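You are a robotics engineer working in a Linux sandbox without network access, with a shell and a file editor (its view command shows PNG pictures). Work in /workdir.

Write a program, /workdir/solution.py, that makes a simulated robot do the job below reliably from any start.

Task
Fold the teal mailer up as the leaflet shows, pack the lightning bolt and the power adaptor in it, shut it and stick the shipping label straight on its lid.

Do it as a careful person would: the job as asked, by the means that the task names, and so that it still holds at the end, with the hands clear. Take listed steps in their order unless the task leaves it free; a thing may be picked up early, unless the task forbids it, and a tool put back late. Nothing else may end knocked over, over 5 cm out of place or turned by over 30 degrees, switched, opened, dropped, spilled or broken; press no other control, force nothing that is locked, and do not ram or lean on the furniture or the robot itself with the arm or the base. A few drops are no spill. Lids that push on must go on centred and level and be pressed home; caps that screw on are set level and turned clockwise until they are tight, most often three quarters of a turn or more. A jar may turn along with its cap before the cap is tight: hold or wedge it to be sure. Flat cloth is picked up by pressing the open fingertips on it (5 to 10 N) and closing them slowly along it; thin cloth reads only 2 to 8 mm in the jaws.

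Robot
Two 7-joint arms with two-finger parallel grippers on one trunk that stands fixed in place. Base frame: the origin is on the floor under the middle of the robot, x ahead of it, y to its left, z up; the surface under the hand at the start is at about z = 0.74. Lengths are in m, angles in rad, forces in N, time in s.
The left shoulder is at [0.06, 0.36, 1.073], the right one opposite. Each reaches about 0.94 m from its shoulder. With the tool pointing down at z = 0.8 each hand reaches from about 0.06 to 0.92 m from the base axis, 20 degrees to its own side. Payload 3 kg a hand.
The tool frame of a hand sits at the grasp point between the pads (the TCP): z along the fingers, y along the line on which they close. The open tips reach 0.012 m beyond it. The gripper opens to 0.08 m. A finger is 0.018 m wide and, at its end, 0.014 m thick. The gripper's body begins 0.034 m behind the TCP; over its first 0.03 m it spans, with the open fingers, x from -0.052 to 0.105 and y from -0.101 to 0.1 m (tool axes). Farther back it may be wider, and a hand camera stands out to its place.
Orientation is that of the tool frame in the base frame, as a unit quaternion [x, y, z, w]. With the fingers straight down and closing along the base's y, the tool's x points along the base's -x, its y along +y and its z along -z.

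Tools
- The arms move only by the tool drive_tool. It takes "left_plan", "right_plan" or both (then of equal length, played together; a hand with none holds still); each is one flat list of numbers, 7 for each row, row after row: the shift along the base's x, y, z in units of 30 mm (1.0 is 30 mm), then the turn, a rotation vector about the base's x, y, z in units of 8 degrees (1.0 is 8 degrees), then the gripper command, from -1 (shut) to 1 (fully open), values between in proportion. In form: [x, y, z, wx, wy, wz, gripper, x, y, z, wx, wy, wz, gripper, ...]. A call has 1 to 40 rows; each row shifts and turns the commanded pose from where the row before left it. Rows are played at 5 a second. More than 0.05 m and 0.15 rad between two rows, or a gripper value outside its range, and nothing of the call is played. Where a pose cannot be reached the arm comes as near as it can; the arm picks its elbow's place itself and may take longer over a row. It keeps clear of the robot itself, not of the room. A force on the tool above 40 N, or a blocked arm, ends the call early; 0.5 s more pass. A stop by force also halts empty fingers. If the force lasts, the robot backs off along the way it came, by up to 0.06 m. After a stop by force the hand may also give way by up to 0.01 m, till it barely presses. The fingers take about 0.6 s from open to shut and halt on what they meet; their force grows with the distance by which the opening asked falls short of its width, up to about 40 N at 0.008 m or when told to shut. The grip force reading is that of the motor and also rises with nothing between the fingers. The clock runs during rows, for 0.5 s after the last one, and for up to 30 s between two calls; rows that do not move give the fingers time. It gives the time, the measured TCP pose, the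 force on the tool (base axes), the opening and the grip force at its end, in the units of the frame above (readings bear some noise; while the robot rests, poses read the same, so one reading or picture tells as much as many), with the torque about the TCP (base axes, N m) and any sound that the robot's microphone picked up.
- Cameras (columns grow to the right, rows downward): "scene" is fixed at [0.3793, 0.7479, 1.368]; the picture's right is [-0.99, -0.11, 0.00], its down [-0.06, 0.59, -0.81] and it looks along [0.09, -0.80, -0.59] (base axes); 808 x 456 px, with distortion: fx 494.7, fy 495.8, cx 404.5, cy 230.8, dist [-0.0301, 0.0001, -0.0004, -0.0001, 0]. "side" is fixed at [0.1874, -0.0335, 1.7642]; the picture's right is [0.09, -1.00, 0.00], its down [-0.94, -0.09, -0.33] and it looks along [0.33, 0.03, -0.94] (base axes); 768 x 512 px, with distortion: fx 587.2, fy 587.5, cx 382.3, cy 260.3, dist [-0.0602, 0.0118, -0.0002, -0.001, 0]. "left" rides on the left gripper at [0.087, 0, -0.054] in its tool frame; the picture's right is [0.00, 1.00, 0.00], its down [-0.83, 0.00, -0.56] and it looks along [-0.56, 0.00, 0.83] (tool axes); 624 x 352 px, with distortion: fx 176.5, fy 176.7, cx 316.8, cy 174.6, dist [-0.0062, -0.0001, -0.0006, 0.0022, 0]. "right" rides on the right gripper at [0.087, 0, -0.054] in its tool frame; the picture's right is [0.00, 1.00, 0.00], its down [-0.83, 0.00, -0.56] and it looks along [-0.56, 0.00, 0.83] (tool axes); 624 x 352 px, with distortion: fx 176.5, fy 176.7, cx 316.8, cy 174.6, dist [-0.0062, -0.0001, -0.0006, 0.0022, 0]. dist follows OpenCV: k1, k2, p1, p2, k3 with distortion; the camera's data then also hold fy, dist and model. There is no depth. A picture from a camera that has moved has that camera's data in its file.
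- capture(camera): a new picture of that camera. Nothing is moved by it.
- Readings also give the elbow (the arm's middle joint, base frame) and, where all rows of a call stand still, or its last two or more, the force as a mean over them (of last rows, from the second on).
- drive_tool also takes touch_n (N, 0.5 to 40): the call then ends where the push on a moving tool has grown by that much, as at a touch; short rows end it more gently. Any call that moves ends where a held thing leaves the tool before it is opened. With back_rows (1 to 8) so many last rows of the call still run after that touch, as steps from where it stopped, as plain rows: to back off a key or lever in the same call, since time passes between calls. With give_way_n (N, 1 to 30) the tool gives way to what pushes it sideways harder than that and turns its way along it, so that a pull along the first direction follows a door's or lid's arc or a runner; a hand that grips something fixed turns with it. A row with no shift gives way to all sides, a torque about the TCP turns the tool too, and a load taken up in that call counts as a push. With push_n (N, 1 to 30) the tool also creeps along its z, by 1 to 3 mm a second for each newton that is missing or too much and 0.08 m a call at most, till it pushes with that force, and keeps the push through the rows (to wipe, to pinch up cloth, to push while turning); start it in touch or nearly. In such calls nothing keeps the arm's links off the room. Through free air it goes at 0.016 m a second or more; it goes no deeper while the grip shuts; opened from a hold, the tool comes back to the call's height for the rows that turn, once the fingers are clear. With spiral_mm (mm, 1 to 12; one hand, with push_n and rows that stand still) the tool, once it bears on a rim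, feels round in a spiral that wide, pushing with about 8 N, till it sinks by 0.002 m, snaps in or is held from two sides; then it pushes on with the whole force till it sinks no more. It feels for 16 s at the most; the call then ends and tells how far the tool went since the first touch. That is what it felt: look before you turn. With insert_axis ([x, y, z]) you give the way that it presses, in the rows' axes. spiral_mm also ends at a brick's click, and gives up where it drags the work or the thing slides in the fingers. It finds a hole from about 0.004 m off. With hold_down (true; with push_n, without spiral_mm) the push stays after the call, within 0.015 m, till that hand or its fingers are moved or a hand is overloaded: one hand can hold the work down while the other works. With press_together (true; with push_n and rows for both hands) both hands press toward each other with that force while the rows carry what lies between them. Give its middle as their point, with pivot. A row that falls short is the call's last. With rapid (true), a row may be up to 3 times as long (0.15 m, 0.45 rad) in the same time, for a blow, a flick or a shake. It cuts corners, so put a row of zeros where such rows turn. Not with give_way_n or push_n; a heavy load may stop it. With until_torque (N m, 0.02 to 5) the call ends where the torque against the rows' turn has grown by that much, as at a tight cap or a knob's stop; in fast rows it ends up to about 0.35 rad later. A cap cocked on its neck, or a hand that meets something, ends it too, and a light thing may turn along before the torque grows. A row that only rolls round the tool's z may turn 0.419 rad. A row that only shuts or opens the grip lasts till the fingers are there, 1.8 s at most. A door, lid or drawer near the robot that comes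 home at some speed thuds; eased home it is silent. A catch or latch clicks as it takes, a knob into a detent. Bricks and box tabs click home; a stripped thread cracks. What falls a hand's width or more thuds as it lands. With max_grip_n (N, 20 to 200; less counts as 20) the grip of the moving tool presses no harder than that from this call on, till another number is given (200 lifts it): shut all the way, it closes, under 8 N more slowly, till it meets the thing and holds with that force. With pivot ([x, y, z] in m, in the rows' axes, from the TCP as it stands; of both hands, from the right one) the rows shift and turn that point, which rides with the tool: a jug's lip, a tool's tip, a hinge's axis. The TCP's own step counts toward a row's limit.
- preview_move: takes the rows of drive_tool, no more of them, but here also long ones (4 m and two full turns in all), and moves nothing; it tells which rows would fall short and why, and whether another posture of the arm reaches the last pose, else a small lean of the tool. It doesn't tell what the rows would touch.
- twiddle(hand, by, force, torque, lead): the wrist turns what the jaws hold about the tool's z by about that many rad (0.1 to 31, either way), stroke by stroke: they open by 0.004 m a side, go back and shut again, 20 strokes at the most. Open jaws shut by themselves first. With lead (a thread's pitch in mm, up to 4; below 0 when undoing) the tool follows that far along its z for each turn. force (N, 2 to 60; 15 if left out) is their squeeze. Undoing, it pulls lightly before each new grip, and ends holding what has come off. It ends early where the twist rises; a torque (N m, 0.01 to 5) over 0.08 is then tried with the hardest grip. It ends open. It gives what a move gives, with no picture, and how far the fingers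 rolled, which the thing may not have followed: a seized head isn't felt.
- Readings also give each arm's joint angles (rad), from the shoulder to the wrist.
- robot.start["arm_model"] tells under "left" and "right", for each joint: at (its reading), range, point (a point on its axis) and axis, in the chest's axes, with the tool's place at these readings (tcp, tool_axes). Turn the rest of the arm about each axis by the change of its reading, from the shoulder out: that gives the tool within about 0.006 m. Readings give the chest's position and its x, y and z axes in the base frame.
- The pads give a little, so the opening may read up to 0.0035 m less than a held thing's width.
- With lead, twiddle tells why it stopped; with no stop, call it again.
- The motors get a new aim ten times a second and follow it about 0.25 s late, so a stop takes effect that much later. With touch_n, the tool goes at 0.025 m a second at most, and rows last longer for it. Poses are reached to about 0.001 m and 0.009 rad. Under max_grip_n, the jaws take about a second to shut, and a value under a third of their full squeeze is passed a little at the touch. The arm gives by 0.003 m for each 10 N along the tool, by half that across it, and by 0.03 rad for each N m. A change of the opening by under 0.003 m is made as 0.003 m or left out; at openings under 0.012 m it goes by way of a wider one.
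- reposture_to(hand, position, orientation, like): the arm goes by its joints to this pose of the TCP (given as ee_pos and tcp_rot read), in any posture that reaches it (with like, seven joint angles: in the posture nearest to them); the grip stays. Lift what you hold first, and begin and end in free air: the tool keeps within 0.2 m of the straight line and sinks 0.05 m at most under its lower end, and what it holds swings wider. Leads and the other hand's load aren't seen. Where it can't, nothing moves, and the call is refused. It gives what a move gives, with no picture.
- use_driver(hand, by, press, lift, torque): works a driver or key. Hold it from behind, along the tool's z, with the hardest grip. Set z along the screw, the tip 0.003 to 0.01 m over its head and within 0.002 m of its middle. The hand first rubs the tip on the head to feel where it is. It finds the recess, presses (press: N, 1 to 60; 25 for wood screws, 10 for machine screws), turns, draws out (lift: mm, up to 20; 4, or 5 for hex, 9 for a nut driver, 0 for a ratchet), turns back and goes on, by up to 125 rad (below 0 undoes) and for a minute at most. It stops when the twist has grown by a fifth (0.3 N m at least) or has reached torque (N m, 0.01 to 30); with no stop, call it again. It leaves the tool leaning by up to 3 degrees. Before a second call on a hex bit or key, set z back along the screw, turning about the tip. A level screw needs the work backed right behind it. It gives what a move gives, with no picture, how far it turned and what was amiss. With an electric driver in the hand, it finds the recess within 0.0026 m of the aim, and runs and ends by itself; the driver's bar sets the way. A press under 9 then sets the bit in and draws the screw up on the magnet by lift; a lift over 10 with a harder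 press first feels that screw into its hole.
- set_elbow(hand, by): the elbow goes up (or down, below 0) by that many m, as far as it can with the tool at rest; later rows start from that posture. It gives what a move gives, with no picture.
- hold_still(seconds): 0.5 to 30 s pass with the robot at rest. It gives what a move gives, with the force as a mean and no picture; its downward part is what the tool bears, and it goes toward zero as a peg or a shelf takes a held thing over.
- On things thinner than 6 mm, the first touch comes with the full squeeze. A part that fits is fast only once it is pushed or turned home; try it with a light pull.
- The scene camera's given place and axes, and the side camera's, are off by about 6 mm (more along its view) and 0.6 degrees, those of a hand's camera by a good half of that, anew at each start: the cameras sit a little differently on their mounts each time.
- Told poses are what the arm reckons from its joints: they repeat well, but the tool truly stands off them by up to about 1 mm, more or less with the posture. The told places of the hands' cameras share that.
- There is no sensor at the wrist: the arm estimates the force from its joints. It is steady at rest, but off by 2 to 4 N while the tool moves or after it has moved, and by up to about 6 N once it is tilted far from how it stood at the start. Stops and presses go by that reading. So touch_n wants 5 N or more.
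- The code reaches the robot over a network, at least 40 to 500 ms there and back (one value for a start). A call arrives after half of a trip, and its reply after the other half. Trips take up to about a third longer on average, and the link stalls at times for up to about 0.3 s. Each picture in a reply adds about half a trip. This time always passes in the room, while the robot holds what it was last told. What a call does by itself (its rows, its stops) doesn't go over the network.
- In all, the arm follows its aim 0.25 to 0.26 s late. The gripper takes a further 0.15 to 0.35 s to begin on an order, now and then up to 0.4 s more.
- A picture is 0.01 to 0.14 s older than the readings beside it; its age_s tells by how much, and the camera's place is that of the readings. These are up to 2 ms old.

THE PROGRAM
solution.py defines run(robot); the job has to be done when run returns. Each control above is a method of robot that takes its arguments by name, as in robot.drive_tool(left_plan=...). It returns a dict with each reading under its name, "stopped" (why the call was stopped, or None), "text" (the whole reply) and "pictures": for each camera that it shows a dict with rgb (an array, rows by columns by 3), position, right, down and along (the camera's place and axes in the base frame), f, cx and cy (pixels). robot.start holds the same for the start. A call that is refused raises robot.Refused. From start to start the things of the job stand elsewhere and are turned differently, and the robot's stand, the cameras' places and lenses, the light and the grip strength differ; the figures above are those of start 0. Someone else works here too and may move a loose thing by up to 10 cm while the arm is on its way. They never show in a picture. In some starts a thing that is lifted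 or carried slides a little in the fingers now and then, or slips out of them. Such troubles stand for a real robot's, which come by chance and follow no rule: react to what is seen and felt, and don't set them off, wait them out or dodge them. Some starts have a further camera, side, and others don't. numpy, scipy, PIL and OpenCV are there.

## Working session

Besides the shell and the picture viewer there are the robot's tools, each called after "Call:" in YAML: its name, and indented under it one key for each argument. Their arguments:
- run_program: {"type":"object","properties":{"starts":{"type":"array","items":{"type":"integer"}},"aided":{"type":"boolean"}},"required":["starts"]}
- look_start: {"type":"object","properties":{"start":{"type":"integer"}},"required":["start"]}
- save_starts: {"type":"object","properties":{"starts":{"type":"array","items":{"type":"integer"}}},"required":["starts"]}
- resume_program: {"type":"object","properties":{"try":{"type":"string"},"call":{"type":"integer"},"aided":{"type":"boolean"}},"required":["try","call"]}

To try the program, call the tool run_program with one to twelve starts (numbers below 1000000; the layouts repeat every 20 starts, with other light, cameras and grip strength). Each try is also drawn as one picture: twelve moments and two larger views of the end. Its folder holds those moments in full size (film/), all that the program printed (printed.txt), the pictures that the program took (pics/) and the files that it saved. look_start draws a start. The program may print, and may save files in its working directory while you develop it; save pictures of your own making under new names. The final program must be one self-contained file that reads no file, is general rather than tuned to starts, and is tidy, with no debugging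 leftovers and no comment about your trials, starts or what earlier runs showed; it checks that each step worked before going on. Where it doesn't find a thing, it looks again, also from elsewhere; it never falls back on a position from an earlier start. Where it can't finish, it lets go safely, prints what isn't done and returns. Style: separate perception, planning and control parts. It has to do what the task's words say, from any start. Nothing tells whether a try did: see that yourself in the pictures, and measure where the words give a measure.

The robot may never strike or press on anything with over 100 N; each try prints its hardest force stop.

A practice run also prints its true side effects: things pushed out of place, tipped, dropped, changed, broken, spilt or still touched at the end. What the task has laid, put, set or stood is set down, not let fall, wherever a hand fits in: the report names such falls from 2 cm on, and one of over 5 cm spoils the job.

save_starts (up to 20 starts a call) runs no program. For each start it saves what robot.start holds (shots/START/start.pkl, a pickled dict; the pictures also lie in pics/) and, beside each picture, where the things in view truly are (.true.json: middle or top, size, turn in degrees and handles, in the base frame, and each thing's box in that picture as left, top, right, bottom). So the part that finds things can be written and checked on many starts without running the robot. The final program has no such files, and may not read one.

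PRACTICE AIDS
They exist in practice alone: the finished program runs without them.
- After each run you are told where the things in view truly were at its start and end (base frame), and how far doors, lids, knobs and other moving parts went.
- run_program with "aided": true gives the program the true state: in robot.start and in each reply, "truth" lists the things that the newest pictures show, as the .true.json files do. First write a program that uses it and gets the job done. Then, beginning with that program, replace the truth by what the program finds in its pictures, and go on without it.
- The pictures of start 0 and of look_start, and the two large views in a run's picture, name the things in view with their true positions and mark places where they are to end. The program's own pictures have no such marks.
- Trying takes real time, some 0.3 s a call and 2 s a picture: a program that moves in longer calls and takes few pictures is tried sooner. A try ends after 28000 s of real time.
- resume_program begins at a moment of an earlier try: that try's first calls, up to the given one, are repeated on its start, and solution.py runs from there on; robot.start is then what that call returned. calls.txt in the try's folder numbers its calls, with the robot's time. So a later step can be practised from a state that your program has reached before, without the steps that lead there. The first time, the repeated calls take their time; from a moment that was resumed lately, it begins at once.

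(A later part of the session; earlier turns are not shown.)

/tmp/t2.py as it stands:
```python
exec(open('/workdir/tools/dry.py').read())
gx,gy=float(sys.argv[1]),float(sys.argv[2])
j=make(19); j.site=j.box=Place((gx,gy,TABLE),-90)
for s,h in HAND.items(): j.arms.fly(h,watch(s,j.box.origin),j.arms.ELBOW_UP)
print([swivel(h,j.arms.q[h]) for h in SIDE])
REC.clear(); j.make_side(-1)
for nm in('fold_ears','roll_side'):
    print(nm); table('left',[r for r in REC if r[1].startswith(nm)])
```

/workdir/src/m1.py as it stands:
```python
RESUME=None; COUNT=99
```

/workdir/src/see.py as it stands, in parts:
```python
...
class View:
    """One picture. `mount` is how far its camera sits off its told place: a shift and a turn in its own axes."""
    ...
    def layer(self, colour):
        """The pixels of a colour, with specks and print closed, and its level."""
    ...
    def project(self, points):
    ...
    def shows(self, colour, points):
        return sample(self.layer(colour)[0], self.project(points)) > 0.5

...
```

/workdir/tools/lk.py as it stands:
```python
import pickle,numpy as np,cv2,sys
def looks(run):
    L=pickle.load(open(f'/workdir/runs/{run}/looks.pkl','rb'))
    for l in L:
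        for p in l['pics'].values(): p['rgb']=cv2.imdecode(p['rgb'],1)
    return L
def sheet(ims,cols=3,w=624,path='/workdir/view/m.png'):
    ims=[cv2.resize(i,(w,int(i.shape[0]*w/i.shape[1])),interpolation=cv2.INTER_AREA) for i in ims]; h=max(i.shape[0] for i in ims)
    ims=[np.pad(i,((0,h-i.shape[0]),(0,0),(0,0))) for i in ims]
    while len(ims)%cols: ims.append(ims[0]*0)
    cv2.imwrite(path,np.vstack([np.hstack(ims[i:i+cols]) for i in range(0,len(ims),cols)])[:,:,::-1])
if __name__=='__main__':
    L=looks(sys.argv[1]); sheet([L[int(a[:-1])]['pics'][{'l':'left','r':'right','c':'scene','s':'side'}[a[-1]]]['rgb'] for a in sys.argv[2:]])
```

```bash
cd /workdir; cat src/see.py; cat src/card.py
```

```text
# ======================================================================================
# Perception: models of the things are fitted to the outlines in the hands' pictures.
# A thing's state is a dict of x, y, z, yaw, pitch and roll, and for the mailer its creases.
# ======================================================================================

WOOD = np.array([170.0, 140.0, 102.0])   # every picture is balanced so that the table has this colour
ON_TABLE = {"x": 30.0, "y": 30.0, "yaw": 10.0}   # how far a thing on the table may be off a guess


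def excess(a, b):
    return (a - b) / (a + b + 20)


# For each colour, the test that its pixels pass and a level that falls at its edges.
COLOURS = {
    "teal": lambda r, g, b: (excess(g, r) > 0.12, g - r),
    "yellow": lambda r, g, b: ((excess(g, b) > 0.33) & (excess(g, r) > -0.14), g - 1.5 * b),
    "grey": lambda r, g, b: ((abs(r - b) < 0.08 * (r + b) + 14) & (abs(g - r) < 0.06 * (g + r) + 9), -g),
    "white": lambda r, g, b: ((b > 165) & (r > 165), b),
    "wood": lambda r, g, b: ((abs(excess(r, g) - 0.09) < 0.05) & (abs(excess(r, b) - 0.24) < 0.08) & (r > 70), r - b),
}


def place_of(state):
    return Place((state["x"], state["y"], state["z"]), state["yaw"], 1, state.get("pitch", 0.0), state.get("roll", 0.0))


def state_of(place):
    return dict(zip("xyz", place.origin), yaw=place.yaw, pitch=place.pitch, roll=place.roll)


def signed_area(polygon):
    x, y = np.asarray(polygon, float).T[:2]
    return (x @ np.roll(y, -1) - y @ np.roll(x, -1)) / 2


def level_face(outline, z):
    """An outline at a height, anticlockwise from above."""
    face = np.array([(x, y, z) for x, y in outline], float)
    return face if signed_area(face) > 0 else face[::-1]


def prism(outline, low, high):
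    top, foot = level_face(outline, high), level_face(outline, low)
    return [top] + [np.array([top[i], top[i - 1], foot[i - 1], foot[i]]) for i in range(len(top))]


def rectangle(x0, x1, y0, y1):
    return [(x0, y0), (x1, y0), (x1, y1), (x0, y1)]


class Shape:
    """Faces of one colour, each anticlockwise from outside. A mailer's faces ride on its panels."""

    def __init__(self, colour, faces, panels=None):
        self.colour, self.faces, self.panels = colour, faces, panels
        self.rings = np.split(np.arange(sum(map(len, faces))), np.cumsum([len(face) for face in faces])[:-1])

    def corners(self, state):
        faces = self.faces
        if self.panels:
            placed = fold(state)
            faces = [face @ placed[name][0].T + placed[name][1] for name, face in zip(self.panels, faces)]
        return place_of(state).point(np.vstack(faces))


def bolt_faces():
    """Two zigzags of tube, each the other turned half round."""
    faces, line = [], np.array([(-55.0, -6.0), (0.5, 19.5), (4.0, 6.2), (50.0, 12.6)])
    for a, b in [*zip(line, line[1:]), *zip(-line, -line[1:])]:
        across = np.array([a[1] - b[1], b[0] - a[0]]) * 2.8 / np.linalg.norm(b - a)
        faces += prism([a - across, b - across, b + across, a + across], 5.0, 16.0)
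    return faces


SHAPES = {
    MAILER: Shape("teal", [level_face(panel.outline, z)[::way] for z, way in ((CARD, 1), (0, -1)) for panel in PANELS.values()],
                  2 * list(PANELS)),
    BOLT.name: Shape("yellow", bolt_faces()),
    ADAPTOR.name: Shape("grey", prism(both_ways([(30, -18.8), (32.7, -16), (32.7, 16), (30, 18.8)]), 1.3, 20.7)),
    LABEL: Shape("white", [level_face(rectangle(-30, 30, -45, 45), 0.0)]),
    "feeder": Shape("grey", prism(rectangle(*FEEDER[0]), -FEEDER_HEIGHT, 0.0)),
}


class View:
    """One picture. `mount` is how far its camera sits off its told place: a shift and a turn in its own axes."""

    def __init__(self, picture, mount):
        self.mount = mount
        self.position = np.array(picture["position"]) * 1000
        self.axes = np.array([picture["right"], picture["down"], picture["along"]])
        self.focal = np.array([picture["f"], picture.get("fy", picture["f"])])
        self.centre = np.array([picture["cx"], picture["cy"]])
        self.distortion = np.array(picture.get("dist", [0.0] * 5), float)
        rgb = np.asarray(picture["rgb"], np.float32)
        r, g, b = rgb.transpose(2, 0, 1)
        wood = (r > 90) & (0.72 * r < g) & (g < 0.92 * r) & (0.48 * r < b) & (b < 0.72 * r)
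        self.rgb = rgb * (WOOD / np.median(rgb[wood], axis=0)).astype(np.float32) if wood.sum() > 2000 else rgb
        self.size = np.array(r.shape[::-1])
        self.layers = {}

    def layer(self, colour):
        """The pixels of a colour, with specks and print closed, and its level."""
        if colour not in self.layers:
            mask, level = COLOURS[colour](*self.rgb.transpose(2, 0, 1))
            mask = cv2.morphologyEx(mask.astype(np.float32), cv2.MORPH_CLOSE, np.ones((3, 3)))
            if colour == "grey":   # teal and wood blend to thin lines of it
                mask = cv2.morphologyEx(mask, cv2.MORPH_OPEN, np.ones((3, 3)))
            self.layers[colour] = mask, level
        return self.layers[colour]

    def mounted(self):
        return self.position + self.mount[:3] @ self.axes, spin(self.mount[3:]) @ self.axes

    def project(self, points):
        position, axes = self.mounted()
        seen = (points - position) @ axes.T
        x, y = (seen[:, :2] / np.maximum(seen[:, 2:], 5.0)).T
        k1, k2, p1, p2, k3 = self.distortion
        r = x * x + y * y
        near = np.minimum(r, 6.0)
        swell, fade = 1 + near * (k1 + near * (k2 + near * k3)), near / np.maximum(r, 1e-9)
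        bent = np.c_[x * swell + fade * (2 * p1 * x * y + p2 * (r + 2 * x * x)),
                     y * swell + fade * (p1 * (r + 2 * y * y) + 2 * p2 * x * y)]
        return bent * self.focal + self.centre

    def ground(self, pixels, z):
        """Where the rays through pixels meet the level z; far off for those that never do."""
        position, axes = self.mounted()
        flat = cv2.undistortPoints(((pixels - self.centre) / self.focal)[:, None], np.eye(3), self.distortion)[:, 0]
        rays = np.c_[flat, np.ones(len(flat))] @ axes
        return position + rays * ((z - position[2]) / np.minimum(rays[:, 2:], -1e-3))

    def shows(self, colour, points):
        return sample(self.layer(colour)[0], self.project(points)) > 0.5

    def silhouette(self, shape, corners):
        """The pixels that a shape covers, and those of its faces that are turned to the camera."""
        pixels, cover = self.project(corners), np.zeros(self.size[::-1], np.uint8)
        rings = [ring for ring in shape.rings if signed_area(pixels[ring]) < 0]
        for ring in rings:
            cv2.fillPoly(cover, [np.round(pixels[ring] * 16).astype(np.int32)], 1, shift=4)
        return cover, rings


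def sample(image, pixels):
    """An image's values at an array of pixel positions; zero outside it."""
    return map_coordinates(image, np.moveaxis(pixels[..., ::-1], -1, 0), order=1)


class Outline:
    """Points along a shape's outline in one view, each with the nearest edge of its colour across that outline."""

    def __init__(self, view, shape, corners, reach):
        self.view = view
        cover, rings = view.silhouette(shape, corners)
        sides = np.array([(a, b) for ring in rings for a, b in zip(ring, np.roll(ring, -1))], int).reshape(-1, 2)
        pixels = view.project(corners)
        counts = np.clip(np.linalg.norm(pixels[sides[:, 0]] - pixels[sides[:, 1]], axis=1) / 3, 1, 30).astype(int)
        self.ends = np.repeat(sides, counts, axis=0)
        self.parts = np.array([(i + 0.5) / count for count in counts for i in range(count)])[:, None]
        points = self.points(corners)
        along = self.points(corners, 0.01) - points
        normals = np.c_[-along[:, 1], along[:, 0]] / (np.linalg.norm(along, axis=1, keepdims=True) + 1e-9)
        cover = cover.astype(np.float32)
        keep = (sample(cover, points + 2.5 * normals) < 0.3) & (sample(cover, points - normals) > 0.5)
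        keep &= ((points > 4) & (points < view.size - 5)).all(axis=1)
        self.ends, self.parts, self.normals, points = self.ends[keep], self.parts[keep], normals[keep], points[keep]

        steps = np.arange(-reach - 3, reach + 3.1, 0.5)
        mask, level = (sample(image, points[:, None] + steps[:, None] * self.normals[:, None]) for image in view.layer(shape.colour))
        leaving = (mask[:, 3:-9] - mask[:, 9:-3]) * (1 - 0.5 * (steps[6:-6] / reach) ** 2)
        window = leaving.argmax(axis=1)[:, None] + np.arange(1, 11)
        fall = np.maximum(np.take_along_axis(level[:, :-1] - level[:, 1:], window, axis=1), 0) ** 2 + 1e-6
        self.edges = points + self.normals * (((steps[window] + 0.25) * fall).sum(axis=1) / fall.sum(axis=1))[:, None]
        self.found = leaving.max(axis=1) > 0.3

    def points(self, corners, further=0.0):
        start, end = corners[self.ends[:, 0]], corners[self.ends[:, 1]]
        return self.view.project(start + (end - start) * (self.parts + further))

    def misses(self, corners):
        """How many pixels each point lies off its edge."""
        return ((self.points(corners) - self.edges) * self.normals).sum(axis=1)[self.found]


def overlap(shape, state, views):
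    """How many more of the pixels that a shape covers have its colour than have not."""
    corners = shape.corners(state)
    return sum((2 * view.layer(shape.colour)[0][view.silhouette(shape, corners)[0] > 0] - 1).sum() for view in views)


def search(shape, state, spreads, views):
    """A rough fit: changes one value at a time, by ever smaller steps, while the overlap grows."""
    best = overlap(shape, state, views)
    for scale in (1.0, 0.5, 0.25, 0.12):
        for _ in range(6):
            before = best
            for name, spread in spreads.items():
                for way in (scale, -scale):
                    trial = {**state, name: state.get(name, 0.0) + way * spread}
                    score = overlap(shape, trial, views)
                    if score > best:
                        best, state = score, trial
            if best == before:
                break
    return state


def refine(shape, state, spreads, views, mounts=()):
    """A fine fit to the edges, which also adjusts the given cameras' mounts.

    `spreads` tells which values are free and how far they may be off. The result's "support"
    is the share of the outline that lies on an edge."""
    state = {**dict.fromkeys(spreads, 0.0), **state}
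    knobs = [(state, name, spread, state[name]) for name, spread in spreads.items()]
    knobs += [(mount, i, spread, 0.0) for mount in mounts for i, spread in enumerate([3.0] * 3 + [0.3] * 3)]

    def misses():
        corners = shape.corners(state)
        return np.concatenate([outline.misses(corners) for outline in outlines])

    for reach, tolerance in ((8, 4.0), (5, 2.0), (3, 1.0), (3, 0.6), (3, 0.6)):
        outlines = [Outline(view, shape, shape.corners(state), reach) for view in views]
        miss, slopes = misses(), []
        for values, key, spread, _ in knobs:
            values[key] += 0.01 * spread
            slopes.append((misses() - miss) / 0.01)
            values[key] -= 0.01 * spread
        slopes, change = np.array(slopes).T, np.zeros(len(knobs))
        strayed = np.array([(values[key] - first) / spread for values, key, spread, first in knobs])
        for _ in range(4):
            weighted = slopes.T / (1 + ((miss + slopes @ change) / tolerance) ** 2) ** 2 * 0.3
            change = -np.linalg.solve(weighted @ slopes + np.eye(len(knobs)), weighted @ miss + strayed)
        for (values, key, spread, _), amount in zip(knobs, change):
            values[key] += amount * spread
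    state["support"] = (abs(misses()) < 1.2).sum() / max(20, sum(len(outline.found) for outline in outlines))
    return state


def best_fit(shape, guesses, spreads, views):
    """The best fit near any of the guessed states."""
    starts = [*guesses, *(search(shape, guess, spreads, views) for guess in guesses)]
    return max((refine(shape, start, spreads, views) for start in starts), key=lambda fit: overlap(shape, fit, views))


def discover(shape, state, views):
    """Looks for a thing at every patch of its colour and about its size that lies within the arms' reach."""
    def middle(mask):
        return view.ground(np.argwhere(mask)[::3, ::-1], state["z"])[:, :2].mean(axis=0)

    def centred(yaw):
        guess = {**state, "x": centre[0], "y": centre[1], "yaw": yaw}
        for _ in range(2):
            cover = view.silhouette(shape, shape.corners(guess))[0]
            if cover.any():
                guess.update(zip("xy", (guess["x"], guess["y"]) + centre - middle(cover)))
        return guess

    fits, tried = [{**state, "support": 0.0}], []
    for view in views:
        _, labels, stats, _ = cv2.connectedComponentsWithStats(view.layer(shape.colour)[0].astype(np.uint8))
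        for label in np.flatnonzero(stats[1:, cv2.CC_STAT_AREA] > 25) + 1:
            centre = middle(labels == label)
            if not (100 < centre[0] < 1000 and abs(centre[1]) < 750) or any(np.linalg.norm(centre - old) < 10 for old in tried):
                continue
            if 0.25 < stats[label, cv2.CC_STAT_AREA] / (1 + view.silhouette(shape, shape.corners(centred(0)))[0].sum()) < 2.5:
                tried.append(centre)
                turns = sorted(map(centred, range(-180, 180, 15)), key=lambda turn: -overlap(shape, turn, views))
                fits += [refine(shape, search(shape, turn, ON_TABLE, views), ON_TABLE, views) for turn in turns[:3]]
    return max(fits, key=lambda fit: fit["support"])


def toward_feeder(label, views):
    """The label's state, turned half round if need be so that its +y end lies on the feeder."""
    return max((label, {**label, "yaw": label["yaw"] + 180}), key=lambda state: overlap(SHAPES["feeder"], state, views))


def bare(points, views):
    """Which points of the table show nothing but table in some view."""
    return np.any([view.shows("wood", points) for view in views], axis=0)


def table_edge(views):
    """The x of the table's near edge."""
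    xs = np.arange(100.0, 650.0, 2.0)
    lines = [bare(np.c_[xs, np.full((len(xs), 2), (y, TABLE))], views) for y in range(-400, 401, 40)]
    return float(np.percentile([xs[np.argmax(np.convolve(line, np.ones(6), "valid"))] for line in lines], 25))


class Eyes:
    """The hands' cameras."""

    def __init__(self, robot):
        self.robot = robot
        self.mounts = {hand: np.zeros(6) for hand in SIDE}

    def views(self, *hands):
        self.robot.hold_still(seconds=0.5)
        return [View(self.robot.capture(camera=hand)["pictures"][hand], self.mounts[hand]) for hand in hands or SIDE]

    def calibrate(self, sheet, views):
        """Finds how the cameras sit on their mounts, from views of the flat sheet. Returns the sheet's state."""
        for mount in self.mounts.values():
            mount[:] = 0
        for _ in range(2):
            sheet = refine(SHAPES[MAILER], sheet, ON_TABLE, views, self.mounts.values())
        return sheet


# ======================================================================================
# The mailer. Its frame: the middle of its floor, y toward the lid, z up from the table.
# ======================================================================================

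TABLE = 740.0
CARD = 3.0
MID = CARD / 2
HALF_DEPTH = 56.3     # front and back creases
EAR_X = 90.0
SIDE_X = 93.2
WALL = 63.1           # every wall's height, crease to crease
TOP_Z = MID + WALL
LID_END = 229.1       # the crease between lid and tuck flap
WING_X = 82.0

Panel = namedtuple("Panel", "parent hinge outward outline")


def both_ways(half):
    return half + [(-x, y) for x, y in reversed(half)]


def flat_panels():
    panels = {
        "floor": Panel(None, None, None, both_ways([(93.2, -56.3), (93.2, 56.3)])),
        "front": Panel("floor", (0, -56.3), (0, -1), both_ways([(90, -56.3), (90, -119.3), (10.5, -119.3), (6, -110)])),
        "back": Panel("floor", (0, 56.3), (0, 1), both_ways([(90, 56.3), (90, 119.4)])),
        "lid": Panel("back", (0, 119.4), (0, 1), both_ways([(82, 119.4), (82, 229.1)])),
        "tuck": Panel("lid", (0, 229.1), (0, 1), both_ways([(77.5, 229.1), (76, 266), (71, 279), (59, 285)])),
    }
    ear = [(90, 59), (141.3, 60), (141.3, 101.5), (116, 115), (90, 117)]
    for side, name in HAND.items():
        def add(part, parent, hinge, outline):
            panels[f"{name} {part}"] = Panel(parent, (side * hinge, 0), (side, 0), [(side * x, y) for x, y in outline])

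        add("front ear", "front", EAR_X, [(x, -y) for x, y in ear])
        add("back ear", "back", EAR_X, ear)
        add("wing", "lid", WING_X, [(82, 121), (97, 125), (112, 136), (125, 152), (135.2, 169), (135.2, 203), (82, 222)])
        add("outer", "floor", SIDE_X, [(93.2, -57.5), (156.3, -57.5), (156.3, 57.5), (93.2, 57.5)])
        add("top", f"{name} outer", 156.3, [(156.3, -54), (163, -54), (163, 54), (156.3, 54)])
        add("inner", f"{name} top", 163, [(163, -53.5), (222.7, -50.7), (222.7, 50.7), (163, 53.5)])
    return panels


PANELS = flat_panels()


def fold(angles):
    """For each panel, the rotation and shift that take it from the flat sheet to the given crease angles."""
    placed = {"floor": (np.eye(3), np.zeros(3))}
    for name, panel in PANELS.items():
        if panel.parent:
            rot, shift = placed[panel.parent]
            hinge = np.array([*panel.hinge, MID])
            own = spin(np.array([panel.outward[1], -panel.outward[0], 0]) * angles.get(name, 0.0))
            placed[name] = rot @ own, rot @ (hinge - own @ hinge) + shift
    return placed


def on_panel(angles, name, x, y, off=0.0):
    """Where a point of the flat sheet, `off` above its middle plane, lies once folded."""
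    rot, shift = fold(angles)[name]
    return rot @ np.array([x, y, MID + off]) + shift



# The other things. An item is gripped at `heading`, and goes to `spot` in the box, turned by `turn`.
Item = namedtuple("Item", "name size heading width grip_z spot turn")
BOLT = Item("lightning bolt", (120.0, 50.0), -153.0, 38.0, 6.0, (-20.0, 2.0), 45.0)
ADAPTOR = Item("power adaptor", (66.0, 38.0), 180.0, 38.0, 10.0, (40.0, -5.0), 90.0)
ITEMS = (BOLT, ADAPTOR)
LABEL = "shipping label"
MAILER = "teal mailer"
FEEDER = [(-60, 60, -20.5, 97.5), (-30, 30, -45, 0)]   # its body and the label's free end, in the label's frame
FEEDER_HEIGHT = 75.0
```

```bash
cd /workdir; ls runs/086_start214 runs/086_start214/pics | head -60; sed -n 15,62p runs/086_start214/calls.txt | cut -c1-220
```

```text
runs/086_start214:
calls.txt
film
film.png
pics
printed.txt
solution.py

runs/086_start214/pics:
000_left.json
000_left.png
000_right.json
000_right.png
000_scene.json
000_scene.png
000_side.json
000_side.png
003_right.json
003_right.png
004_left.json
004_left.png
012_right.json
012_right.png
013_left.json
013_left.png
017_right.json
017_right.png
018_left.json
018_left.png
022_right.json
022_right.png
023_left.json
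023_left.png
030_left.json
030_left.png
033_left.json
033_left.png
047_right.json
047_right.png
048_left.json
048_left.png
054_left.json
054_left.png
058_left.json
058_left.png
072_right.json
072_right.png
073_left.json
073_left.png
081_right.json
081_right.png
082_left.json
082_left.png
121_right.json
121_right.png
123_left.json
123_left.png
131_right.json
131_right.png
132_left.json
15 22.6 s capture
16 29.3 s drive_tool
17 30.4 s hold_still
18 30.6 s capture
19 30.9 s capture
20 35.8 s drive_tool
21 39.5 s drive_tool
22 40.6 s drive_tool
23 41.7 s hold_still
24 41.9 s capture
25 43.1 s drive_tool
26 44.3 s hold_still
27 44.4 s capture
28 46.0 s drive_tool
29 48.0 s drive_tool
30 49.7 s drive_tool
31 53.1 s drive_tool
32 54.0 s drive_tool
33 55.5 s drive_tool
34 56.9 s drive_tool
35 58.6 s drive_tool
36 61.9 s drive_tool
37 63.0 s hold_still
38 63.2 s capture
39 63.5 s capture
40 68.5 s drive_tool
41 70.1 s drive_tool
42 71.2 s drive_tool
43 72.3 s hold_still
44 72.5 s capture
45 73.7 s drive_tool
46 74.8 s hold_still
47 75.0 s capture
48 76.6 s drive_tool
49 78.5 s drive_tool
50 80.0 s drive_tool
51 83.7 s drive_tool
52 84.6 s drive_tool
53 86.0 s drive_tool
54 87.5 s drive_tool
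55 88.9 s drive_tool
56 93.0 s drive_tool
57 94.2 s hold_still
58 94.3 s capture
59 94.6 s capture
60 96.9 s drive_tool
61 103.8 s reposture_to
62 104.9 s drive_tool
```

```bash
cd /workdir; mkdir -p view; python3 -c "
from PIL import Image
R='runs/086_start214/pics/'
n=['022_right','023_left','047_right','048_left','072_right','073_left']
im=Image.new('RGB',(624*2,352*3))
for i,x in enumerate(n): im.paste(Image.open(R+x+'.png'),((1-i%2)*624,i//2*352))
im.save('view/a.png')
"; ls runs/086_start214/film
```

```text
00_0s.png
01_29s.png
02_68s.png
03_93s.png
04_126s.png
05_184s.png
06_236s.png
07_331s.png
08_410s.png
09_511s.png
10_702s.png
11_751s.png
```

View /workdir/view/a.png

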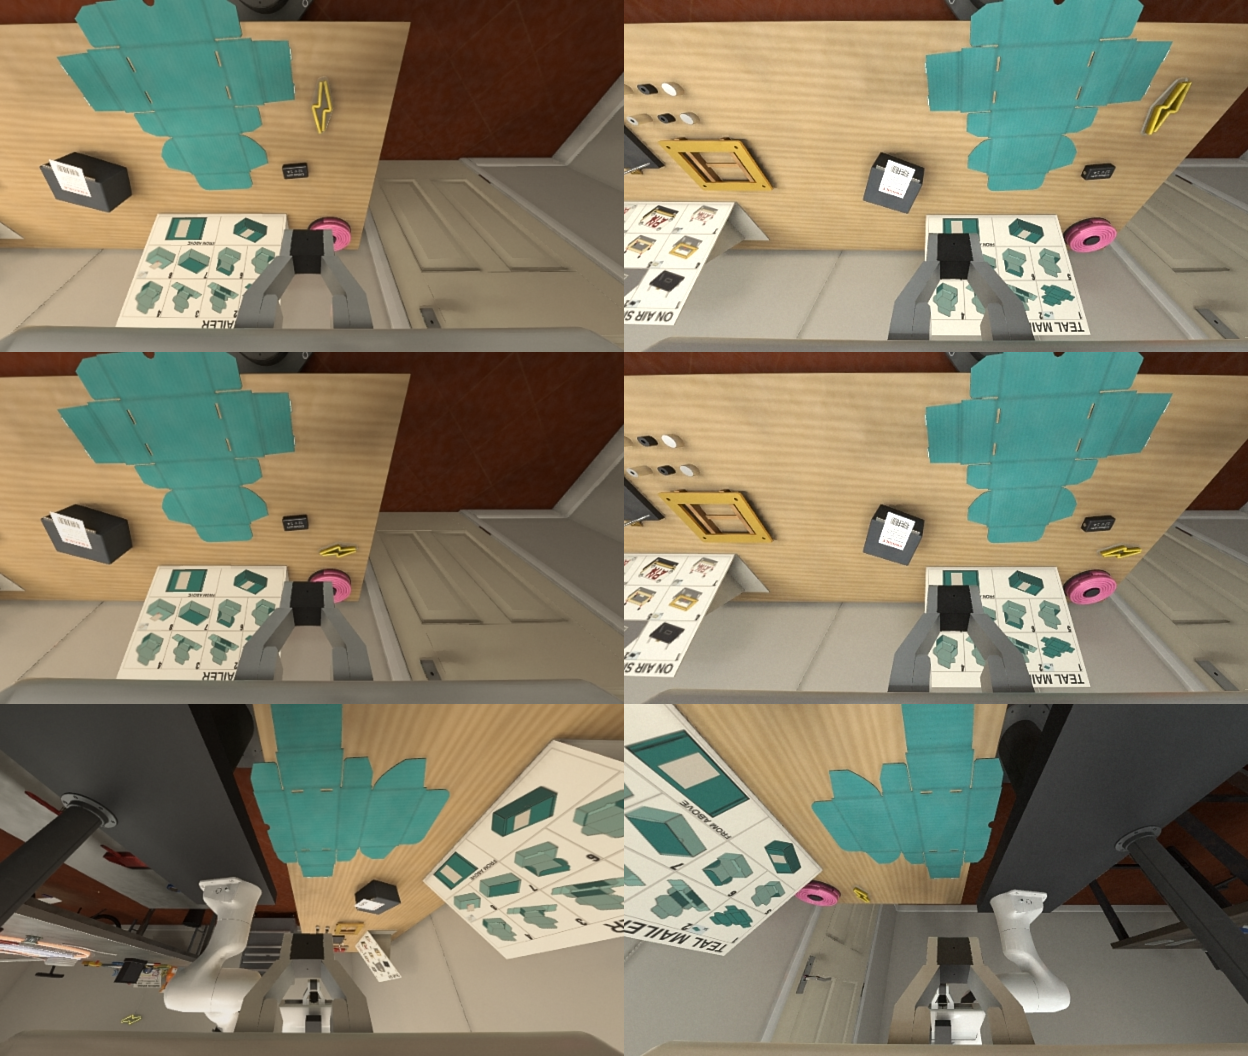

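```bash
cd /workdir; cat tools/rv.py; cat b.sh; cat > tools/ld.py <<'EOF'
import json,sys
from PIL import Image
for f in 'geo card see plan'.split(): exec(open(f'/workdir/src/{f}.py').read())
def load(path):
    d=json.load(open(path+'.json')); d['rgb']=np.array(Image.open(path+'.png').convert('RGB')); return View(d,np.zeros(6))
EOF
cat runs/086_start214/pics/048_left.json | head -c 600; python3 -c "
exec(open('tools/ld.py').read())
out=[]
for n in ['048_left','047_right']:
    v=load('runs/086_start214/pics/'+n)
    m=v.layer('wood')[0]
    im=v.rgb.clip(0,255).astype(np.uint8).copy(); im[m>0.5]=(im[m>0.5]*0.5+np.array([0,0,127])).astype(np.uint8)
    for p in v.project(np.array([[640,420,740.]])): cv2.circle(im,(int(p[0]),int(p[1])),4,(255,0,0),-1)
    out.append(im)
Image.fromarray(np.hstack(out)).save('view/a.png')
"
```

```text
import sys,pickle,glob,json
from PIL import Image
sys.path.insert(0,'/workdir/tools')
from lk import sheet
for f in('geo','card','see','plan'): exec(open(f'/workdir/src/{f}.py').read())
np.set_printoptions(precision=1,suppress=True,linewidth=200)
src=open('/workdir/tools/vis.py').read(); exec(src[src.index('NAMES='):src.index('def calib')])
class Run:
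    def __init__(s,name):
        s.d=sorted(glob.glob('/workdir/runs/'+name+'*'))[0]; s.log=pickle.load(open(s.d+'/log.pkl','rb')); s.fits,st,s.M=pickle.load(open(s.d+'/fits.pkl','rb')); s.states=[pickle.loads(x) for x in st]
        s.caps=[i for i,l in enumerate(s.log) if l[0]=='capture']; s.files=sorted(f for f in glob.glob(s.d+'/pics/*.png') if not f.split('/')[-1].startswith('000'))
    def view(s,i):
        f=s.files[s.caps.index(i)]; p=json.load(open(f[:-3]+'json')); p['rgb']=np.array(Image.open(f).convert('RGB')); return View(p,s.M[s.log[i][1]['camera']])
    def before(s,n,k=2): return [s.view(i) for i in [c for c in s.caps if c<n][-k:]]
def img(v): return np.clip(v.rgb,0,255).astype(np.uint8)
#!/bin/bash
# usage: b.sh part...   (concatenates src/part.py into solution.py)
cd /workdir; : > solution.py; for p in "$@"; do cat src/$p.py >> solution.py; done; python3 -m py_compile solution.py && echo built
{"position": [0.3028, 0.2293, 1.1443], "right": [-0.0002, 1.0, 0.0014], "down": [0.8258, -0.0006, 0.564], "along": [0.564, 0.0013, -0.8258], "f": 176.5, "cx": 316.8, "cy": 174.6, "fy": 176.7, "dist": [-0.0062, -0.0001, -0.0006, 0.0022, 0], "model": "radial", "age_s": 0.021}
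```

View /workdir/view/a.png

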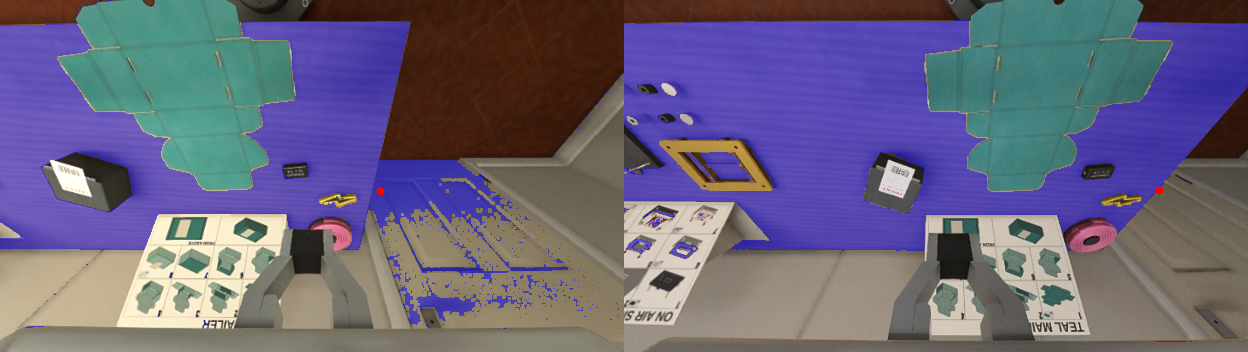

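```bash
cd /workdir; cat > tools/bird.py <<'EOF'
exec(open('tools/ld.py').read())
import glob
runs=sorted(glob.glob('runs/086_start*'))+sorted(glob.glob('runs/084_start*'))
tiles=[]
xs=np.arange(1000,150,-4.);ys=np.arange(800,-200,-4.)
P=np.array([(x,y,740) for x in xs for y in ys])
for r in runs:
    f=sorted(x for x in glob.glob(r+'/pics/*_left.png') if '/000_' not in x)[0][:-4]
    v=load(f); px=v.project(P).astype(np.float32).reshape(len(xs),len(ys),2)
    im=cv2.remap(v.rgb.clip(0,255).astype(np.uint8),px[...,0],px[...,1],cv2.INTER_LINEAR)
    m=v.shows('wood',P).reshape(len(xs),len(ys))
    im[m]=(im[m]*0.7+np.array([0,0,76])).astype(np.uint8)
    for y in (400,600): im[:,int((800-y)/4)]=(255,0,0)
    im[int((1000-800)/4)]=(255,0,0)
    cv2.putText(im,r[-3:],(5,15),0,0.5,(255,255,0))
    tiles.append(im)
Image.fromarray(np.vstack([np.hstack(tiles[i:i+5]) for i in range(0,20,5)])).save('view/a.png')
EOF
python3 tools/bird.py
```

```text
(no output)
```

View /workdir/view/a.png

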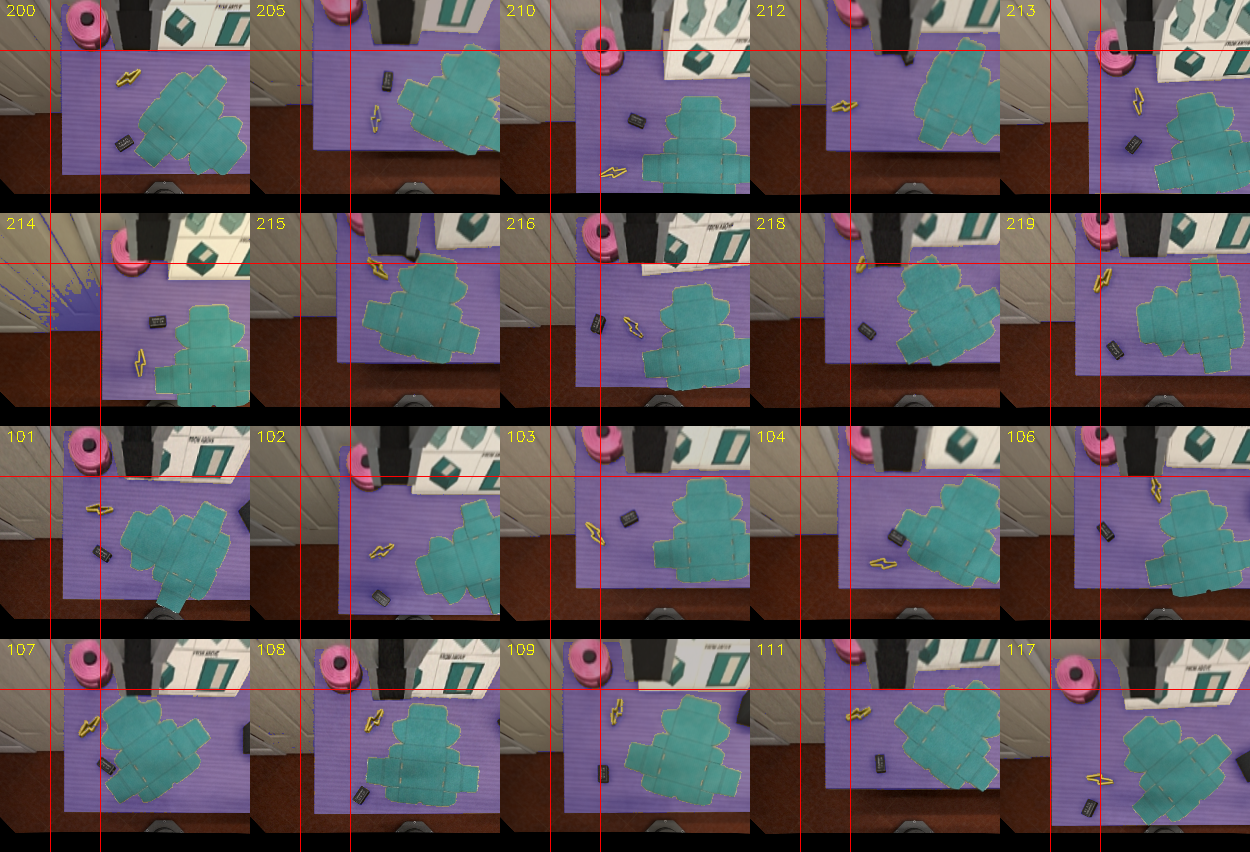

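```bash
cd /workdir; for s in 213 215; do echo == $s; cat runs/086_start$s/printed.txt | cut -c1-200; wc -l runs/086_start$s/calls.txt; done; grep -n -v 'drive_tool$\|capture$\|hold_still$' runs/086_start213/calls.txt | tail -20; tail -90 runs/086_start213/calls.txt | awk '{printf "%s:%s:%s ", $1,$2,substr($4,1,3)}'; ls runs/086_start213/pics | tail -60 | grep png | tr '\n' ' '
```

```text
== 213
Trouble in raising the front wall: the front edge does not come up
Trouble in raising the front wall: a hand fell short of its pose
Trouble in raising the front wall: a hand fell short of its pose
Trouble in raising the front wall: a hand fell short of its pose
Trouble in shutting the lid: stopped in row 8 (right hand): the force on the tool passed its limit at 43 N (the readings are from after the stop)
Trouble in shutting the lid: stopped in row 8 (right hand): the force on the tool passed its limit at 44 N (the readings are from after the stop)
Trouble in looking: the teal mailer is nowhere to be seen
Trouble in looking: the teal mailer is nowhere to be seen
Not done: shutting the lid; laying the label on; pressing the label on.
588 runs/086_start213/calls.txt
== 215
Trouble in raising the front wall: the front edge does not come up
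Trouble in shutting the lid: stopped in row 8 (right hand): the force on the tool passed its limit at 45 N (the readings are from after the stop)
Trouble in shutting the lid: stopped in row 8 (right hand): the force on the tool passed its limit at 45 N (the readings are from after the stop)
Trouble in shutting the lid: stopped in row 8 (right hand): the force on the tool passed its limit at 45 N (the readings are from after the stop)
Trouble in shutting the lid: stopped in row 8 (right hand): the force on the tool passed its limit at 44 N (the readings are from after the stop)
Trouble in looking: the teal mailer is nowhere to be seen
Trouble in looking: the teal mailer is nowhere to be seen
Not done: shutting the lid; laying the label on; pressing the label on.
537 runs/086_start215/calls.txt
127:127 236.1 s reposture_to
128:128 243.0 s reposture_to
141:141 269.4 s reposture_to
142:142 277.0 s reposture_to
148:148 288.7 s reposture_to
149:149 295.3 s reposture_to
162:162 321.9 s reposture_to
163:163 329.5 s reposture_to
169:169 336.0 s reposture_to
170:170 343.0 s reposture_to
182:182 375.3 s reposture_to
188:188 385.7 s reposture_to
190:190 389.7 s reposture_to
198:198 403.4 s set_elbow
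220:220 454.4 s reposture_to
293:293 630.6 s reposture_to
423:423 871.3 s reposture_to
440:440 916.3 s reposture_to
455:455 943.8 s set_elbow
479:479 992.0 s set_elbow
499:1033.8:hol 500:1039.4:dri 501:1045.7:dri 502:1046.9:hol 503:1047.0:cap 504:1047.3:cap 505:1050.9:dri 506:1052.0:hol 507:1052.2:cap 508:1052.4:cap 509:1057.9:dri 510:1059.2:dri 511:1062.1:dri 512:1063.2:hol 513:1063.4:cap 514:1063.6:cap 515:1066.1:dri 516:1073.2:dri 517:1075.7:dri 518:1077.9:dri 519:1079.5:dri 520:1081.2:dri 521:1083.3:dri 522:1084.5:hol 523:1084.6:cap 524:1084.9:cap 525:1087.0:dri 526:1088.3:dri 527:1092.0:dri 528:1093.1:hol 529:1093.3:cap 530:1093.5:cap 531:1096.7:dri 532:1103.8:dri 533:1106.3:dri 534:1108.4:dri 535:1110.4:dri 536:1112.1:dri 537:1114.2:dri 538:1115.4:hol 539:1115.5:cap 540:1115.8:cap 541:1117.8:dri 542:1119.1:dri 543:1121.9:dri 544:1123.1:hol 545:1123.3:cap 546:1123.5:cap 547:1125.9:dri 548:1133.5:dri 549:1136.2:dri 550:1138.5:dri 551:1141.1:dri 552:1143.0:dri 553:1146.0:dri 554:1147.2:hol 555:1147.4:cap 556:1147.6:cap 557:1152.6:dri 558:1153.8:hol 559:1154.0:cap 560:1154.2:cap 561:1157.6:dri 562:1158.8:hol 563:1158.9:cap 564:1159.2:cap 565:1162.1:dri 566:1163.3:hol 567:1163.4:cap 568:1163.7:cap 569:1168.1:dri 570:1169.3:hol 571:1169.4:cap 572:1169.7:cap 573:1174.4:dri 574:1175.5:hol 575:1175.7:cap 576:1175.9:cap 577:1179.5:dri 578:1180.6:hol 579:1180.8:cap 580:1181.0:cap 581:1184.8:dri 582:1186.0:hol 583:1186.1:cap 584:1186.4:cap 585:1189.2:dri 586:1190.3:hol 587:1190.5:cap 588:1190.7:cap 562_right.png 563_left.png 568_right.png 569_left.png 579_right.png 580_left.png 585_right.png 586_left.png 595_right.png 596_left.png 601_right.png 602_left.png 612_right.png 613_left.png 616_right.png 617_left.png 620_right.png 621_left.png 624_right.png 625_left.png 628_right.png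 629_left.png 632_right.png 633_left.png 636_right.png 637_left.png 640_right.png 641_left.png 644_right.png 645_left.png 
```

```bash
cd /workdir; cat src/t2.py | cut -c1-300; cat tools/res.py; cat tools/tl.py; cat p.sh; python3 -c "
from PIL import Image
R='runs/086_start213/pics/'
n=['562_right','563_left','568_right','569_left','579_right','580_left']
im=Image.new('RGB',(624*2,352*3))
for i,x in enumerate(n): im.paste(Image.open(R+x+'.png'),((1-i%2)*624,i//2*352))
im.save('view/a.png')
"
```

```text
def run(robot):
    job=Job(Spy(robot)); arms=job.arms
    try:
        restore(job,RESUME); frame=job.sites.left.mirrored(-1); job.mailer.update(state_of(job.sites.left)); worker='left'
        arms.told[worker]=opened(arms.told[worker],15); arms.told['right']=wall_hold(frame,0)
        arms.let_up(worker, 20)
        arms.go(worker, astride(frame, 105, 110, 0, 30), astride(frame, 200, 180, 0, 30))
        job.leave_front_wall(job.drag(job.sites.left, -1))
        step=[s for s in job.steps() if s.name=='rolling the left side'][0]
        job.look(step.expect); robot.capture(camera='scene')
        print(job.perform(step))
    except Exception: dbg(job,"CRASH "+traceback.format_exc()[-400:])
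    finally:
        pickle.dump(LOG,open('log.pkl','wb'))
import sys,pickle,glob
d=glob.glob('/workdir/runs/'+sys.argv[1]+'*')[0]; S=[pickle.loads(s) for s in pickle.load(open(d+'/fits.pkl','rb'))[1]]
s=[s for s in S if sys.argv[2] in s[1]][0]; open('/workdir/src/m1.py','w').write(f'RESUME={s!r}; COUNT={sys.argv[3] if len(sys.argv)>3 else 99}\n'); print(d.split('/')[-1],'call',s[0],s[1])
import sys,pickle,glob,numpy as np
np.set_printoptions(precision=1,suppress=True,linewidth=200)
d=sys.argv[1] if sys.argv[1]!='-' else sorted(glob.glob('/workdir/runs/*'))[-1]
L=pickle.load(open(d+'/log.pkl','rb')); a,b=int(sys.argv[2]),int(sys.argv[3]); last=None
for i,(n,k,r) in enumerate(L):
    if 'left_ee_pos' not in r: continue
    if a<=i<=b:
        hs=[h for h in('left','right') if h+'_plan' in k or k.get('hand')==h]
        o={x:(len(v)//7 if 'plan' in x else np.array(v) if x=='like' else v) for x,v in k.items() if x not in('position','orientation','hand')}
        print(i,round(r['clock']),n[:6],*[f'{x[:6]}={v}' for x,v in o.items()],*[f"{h[0]}{(np.array(r[h+'_ee_pos'])*1000).round()} F{np.array(r[h+'_contact_force'])} w{r[h+'_grip_width']*1000:.1f} J{np.array(r[h+'_joint angles'])}" for h in hs],(r.get('stopped') or '')[:90])
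#!/bin/bash
# usage: p.sh run [from-regex] [to-regex] [width]
cd /workdir; d=$(ls -d runs/${1:-*} | tail -1); sed -n "/${2:-.}/,/${3:-zzzz}/p" $d/dbg.txt | sed -e "${J:-s/ J\[[^]]*\]//g}" -e 's/ EST  TRUE $//' -e 's/  */ /g' -e 's/(the readings are from after the stop)//' | cut -c1-${4:-170}
```

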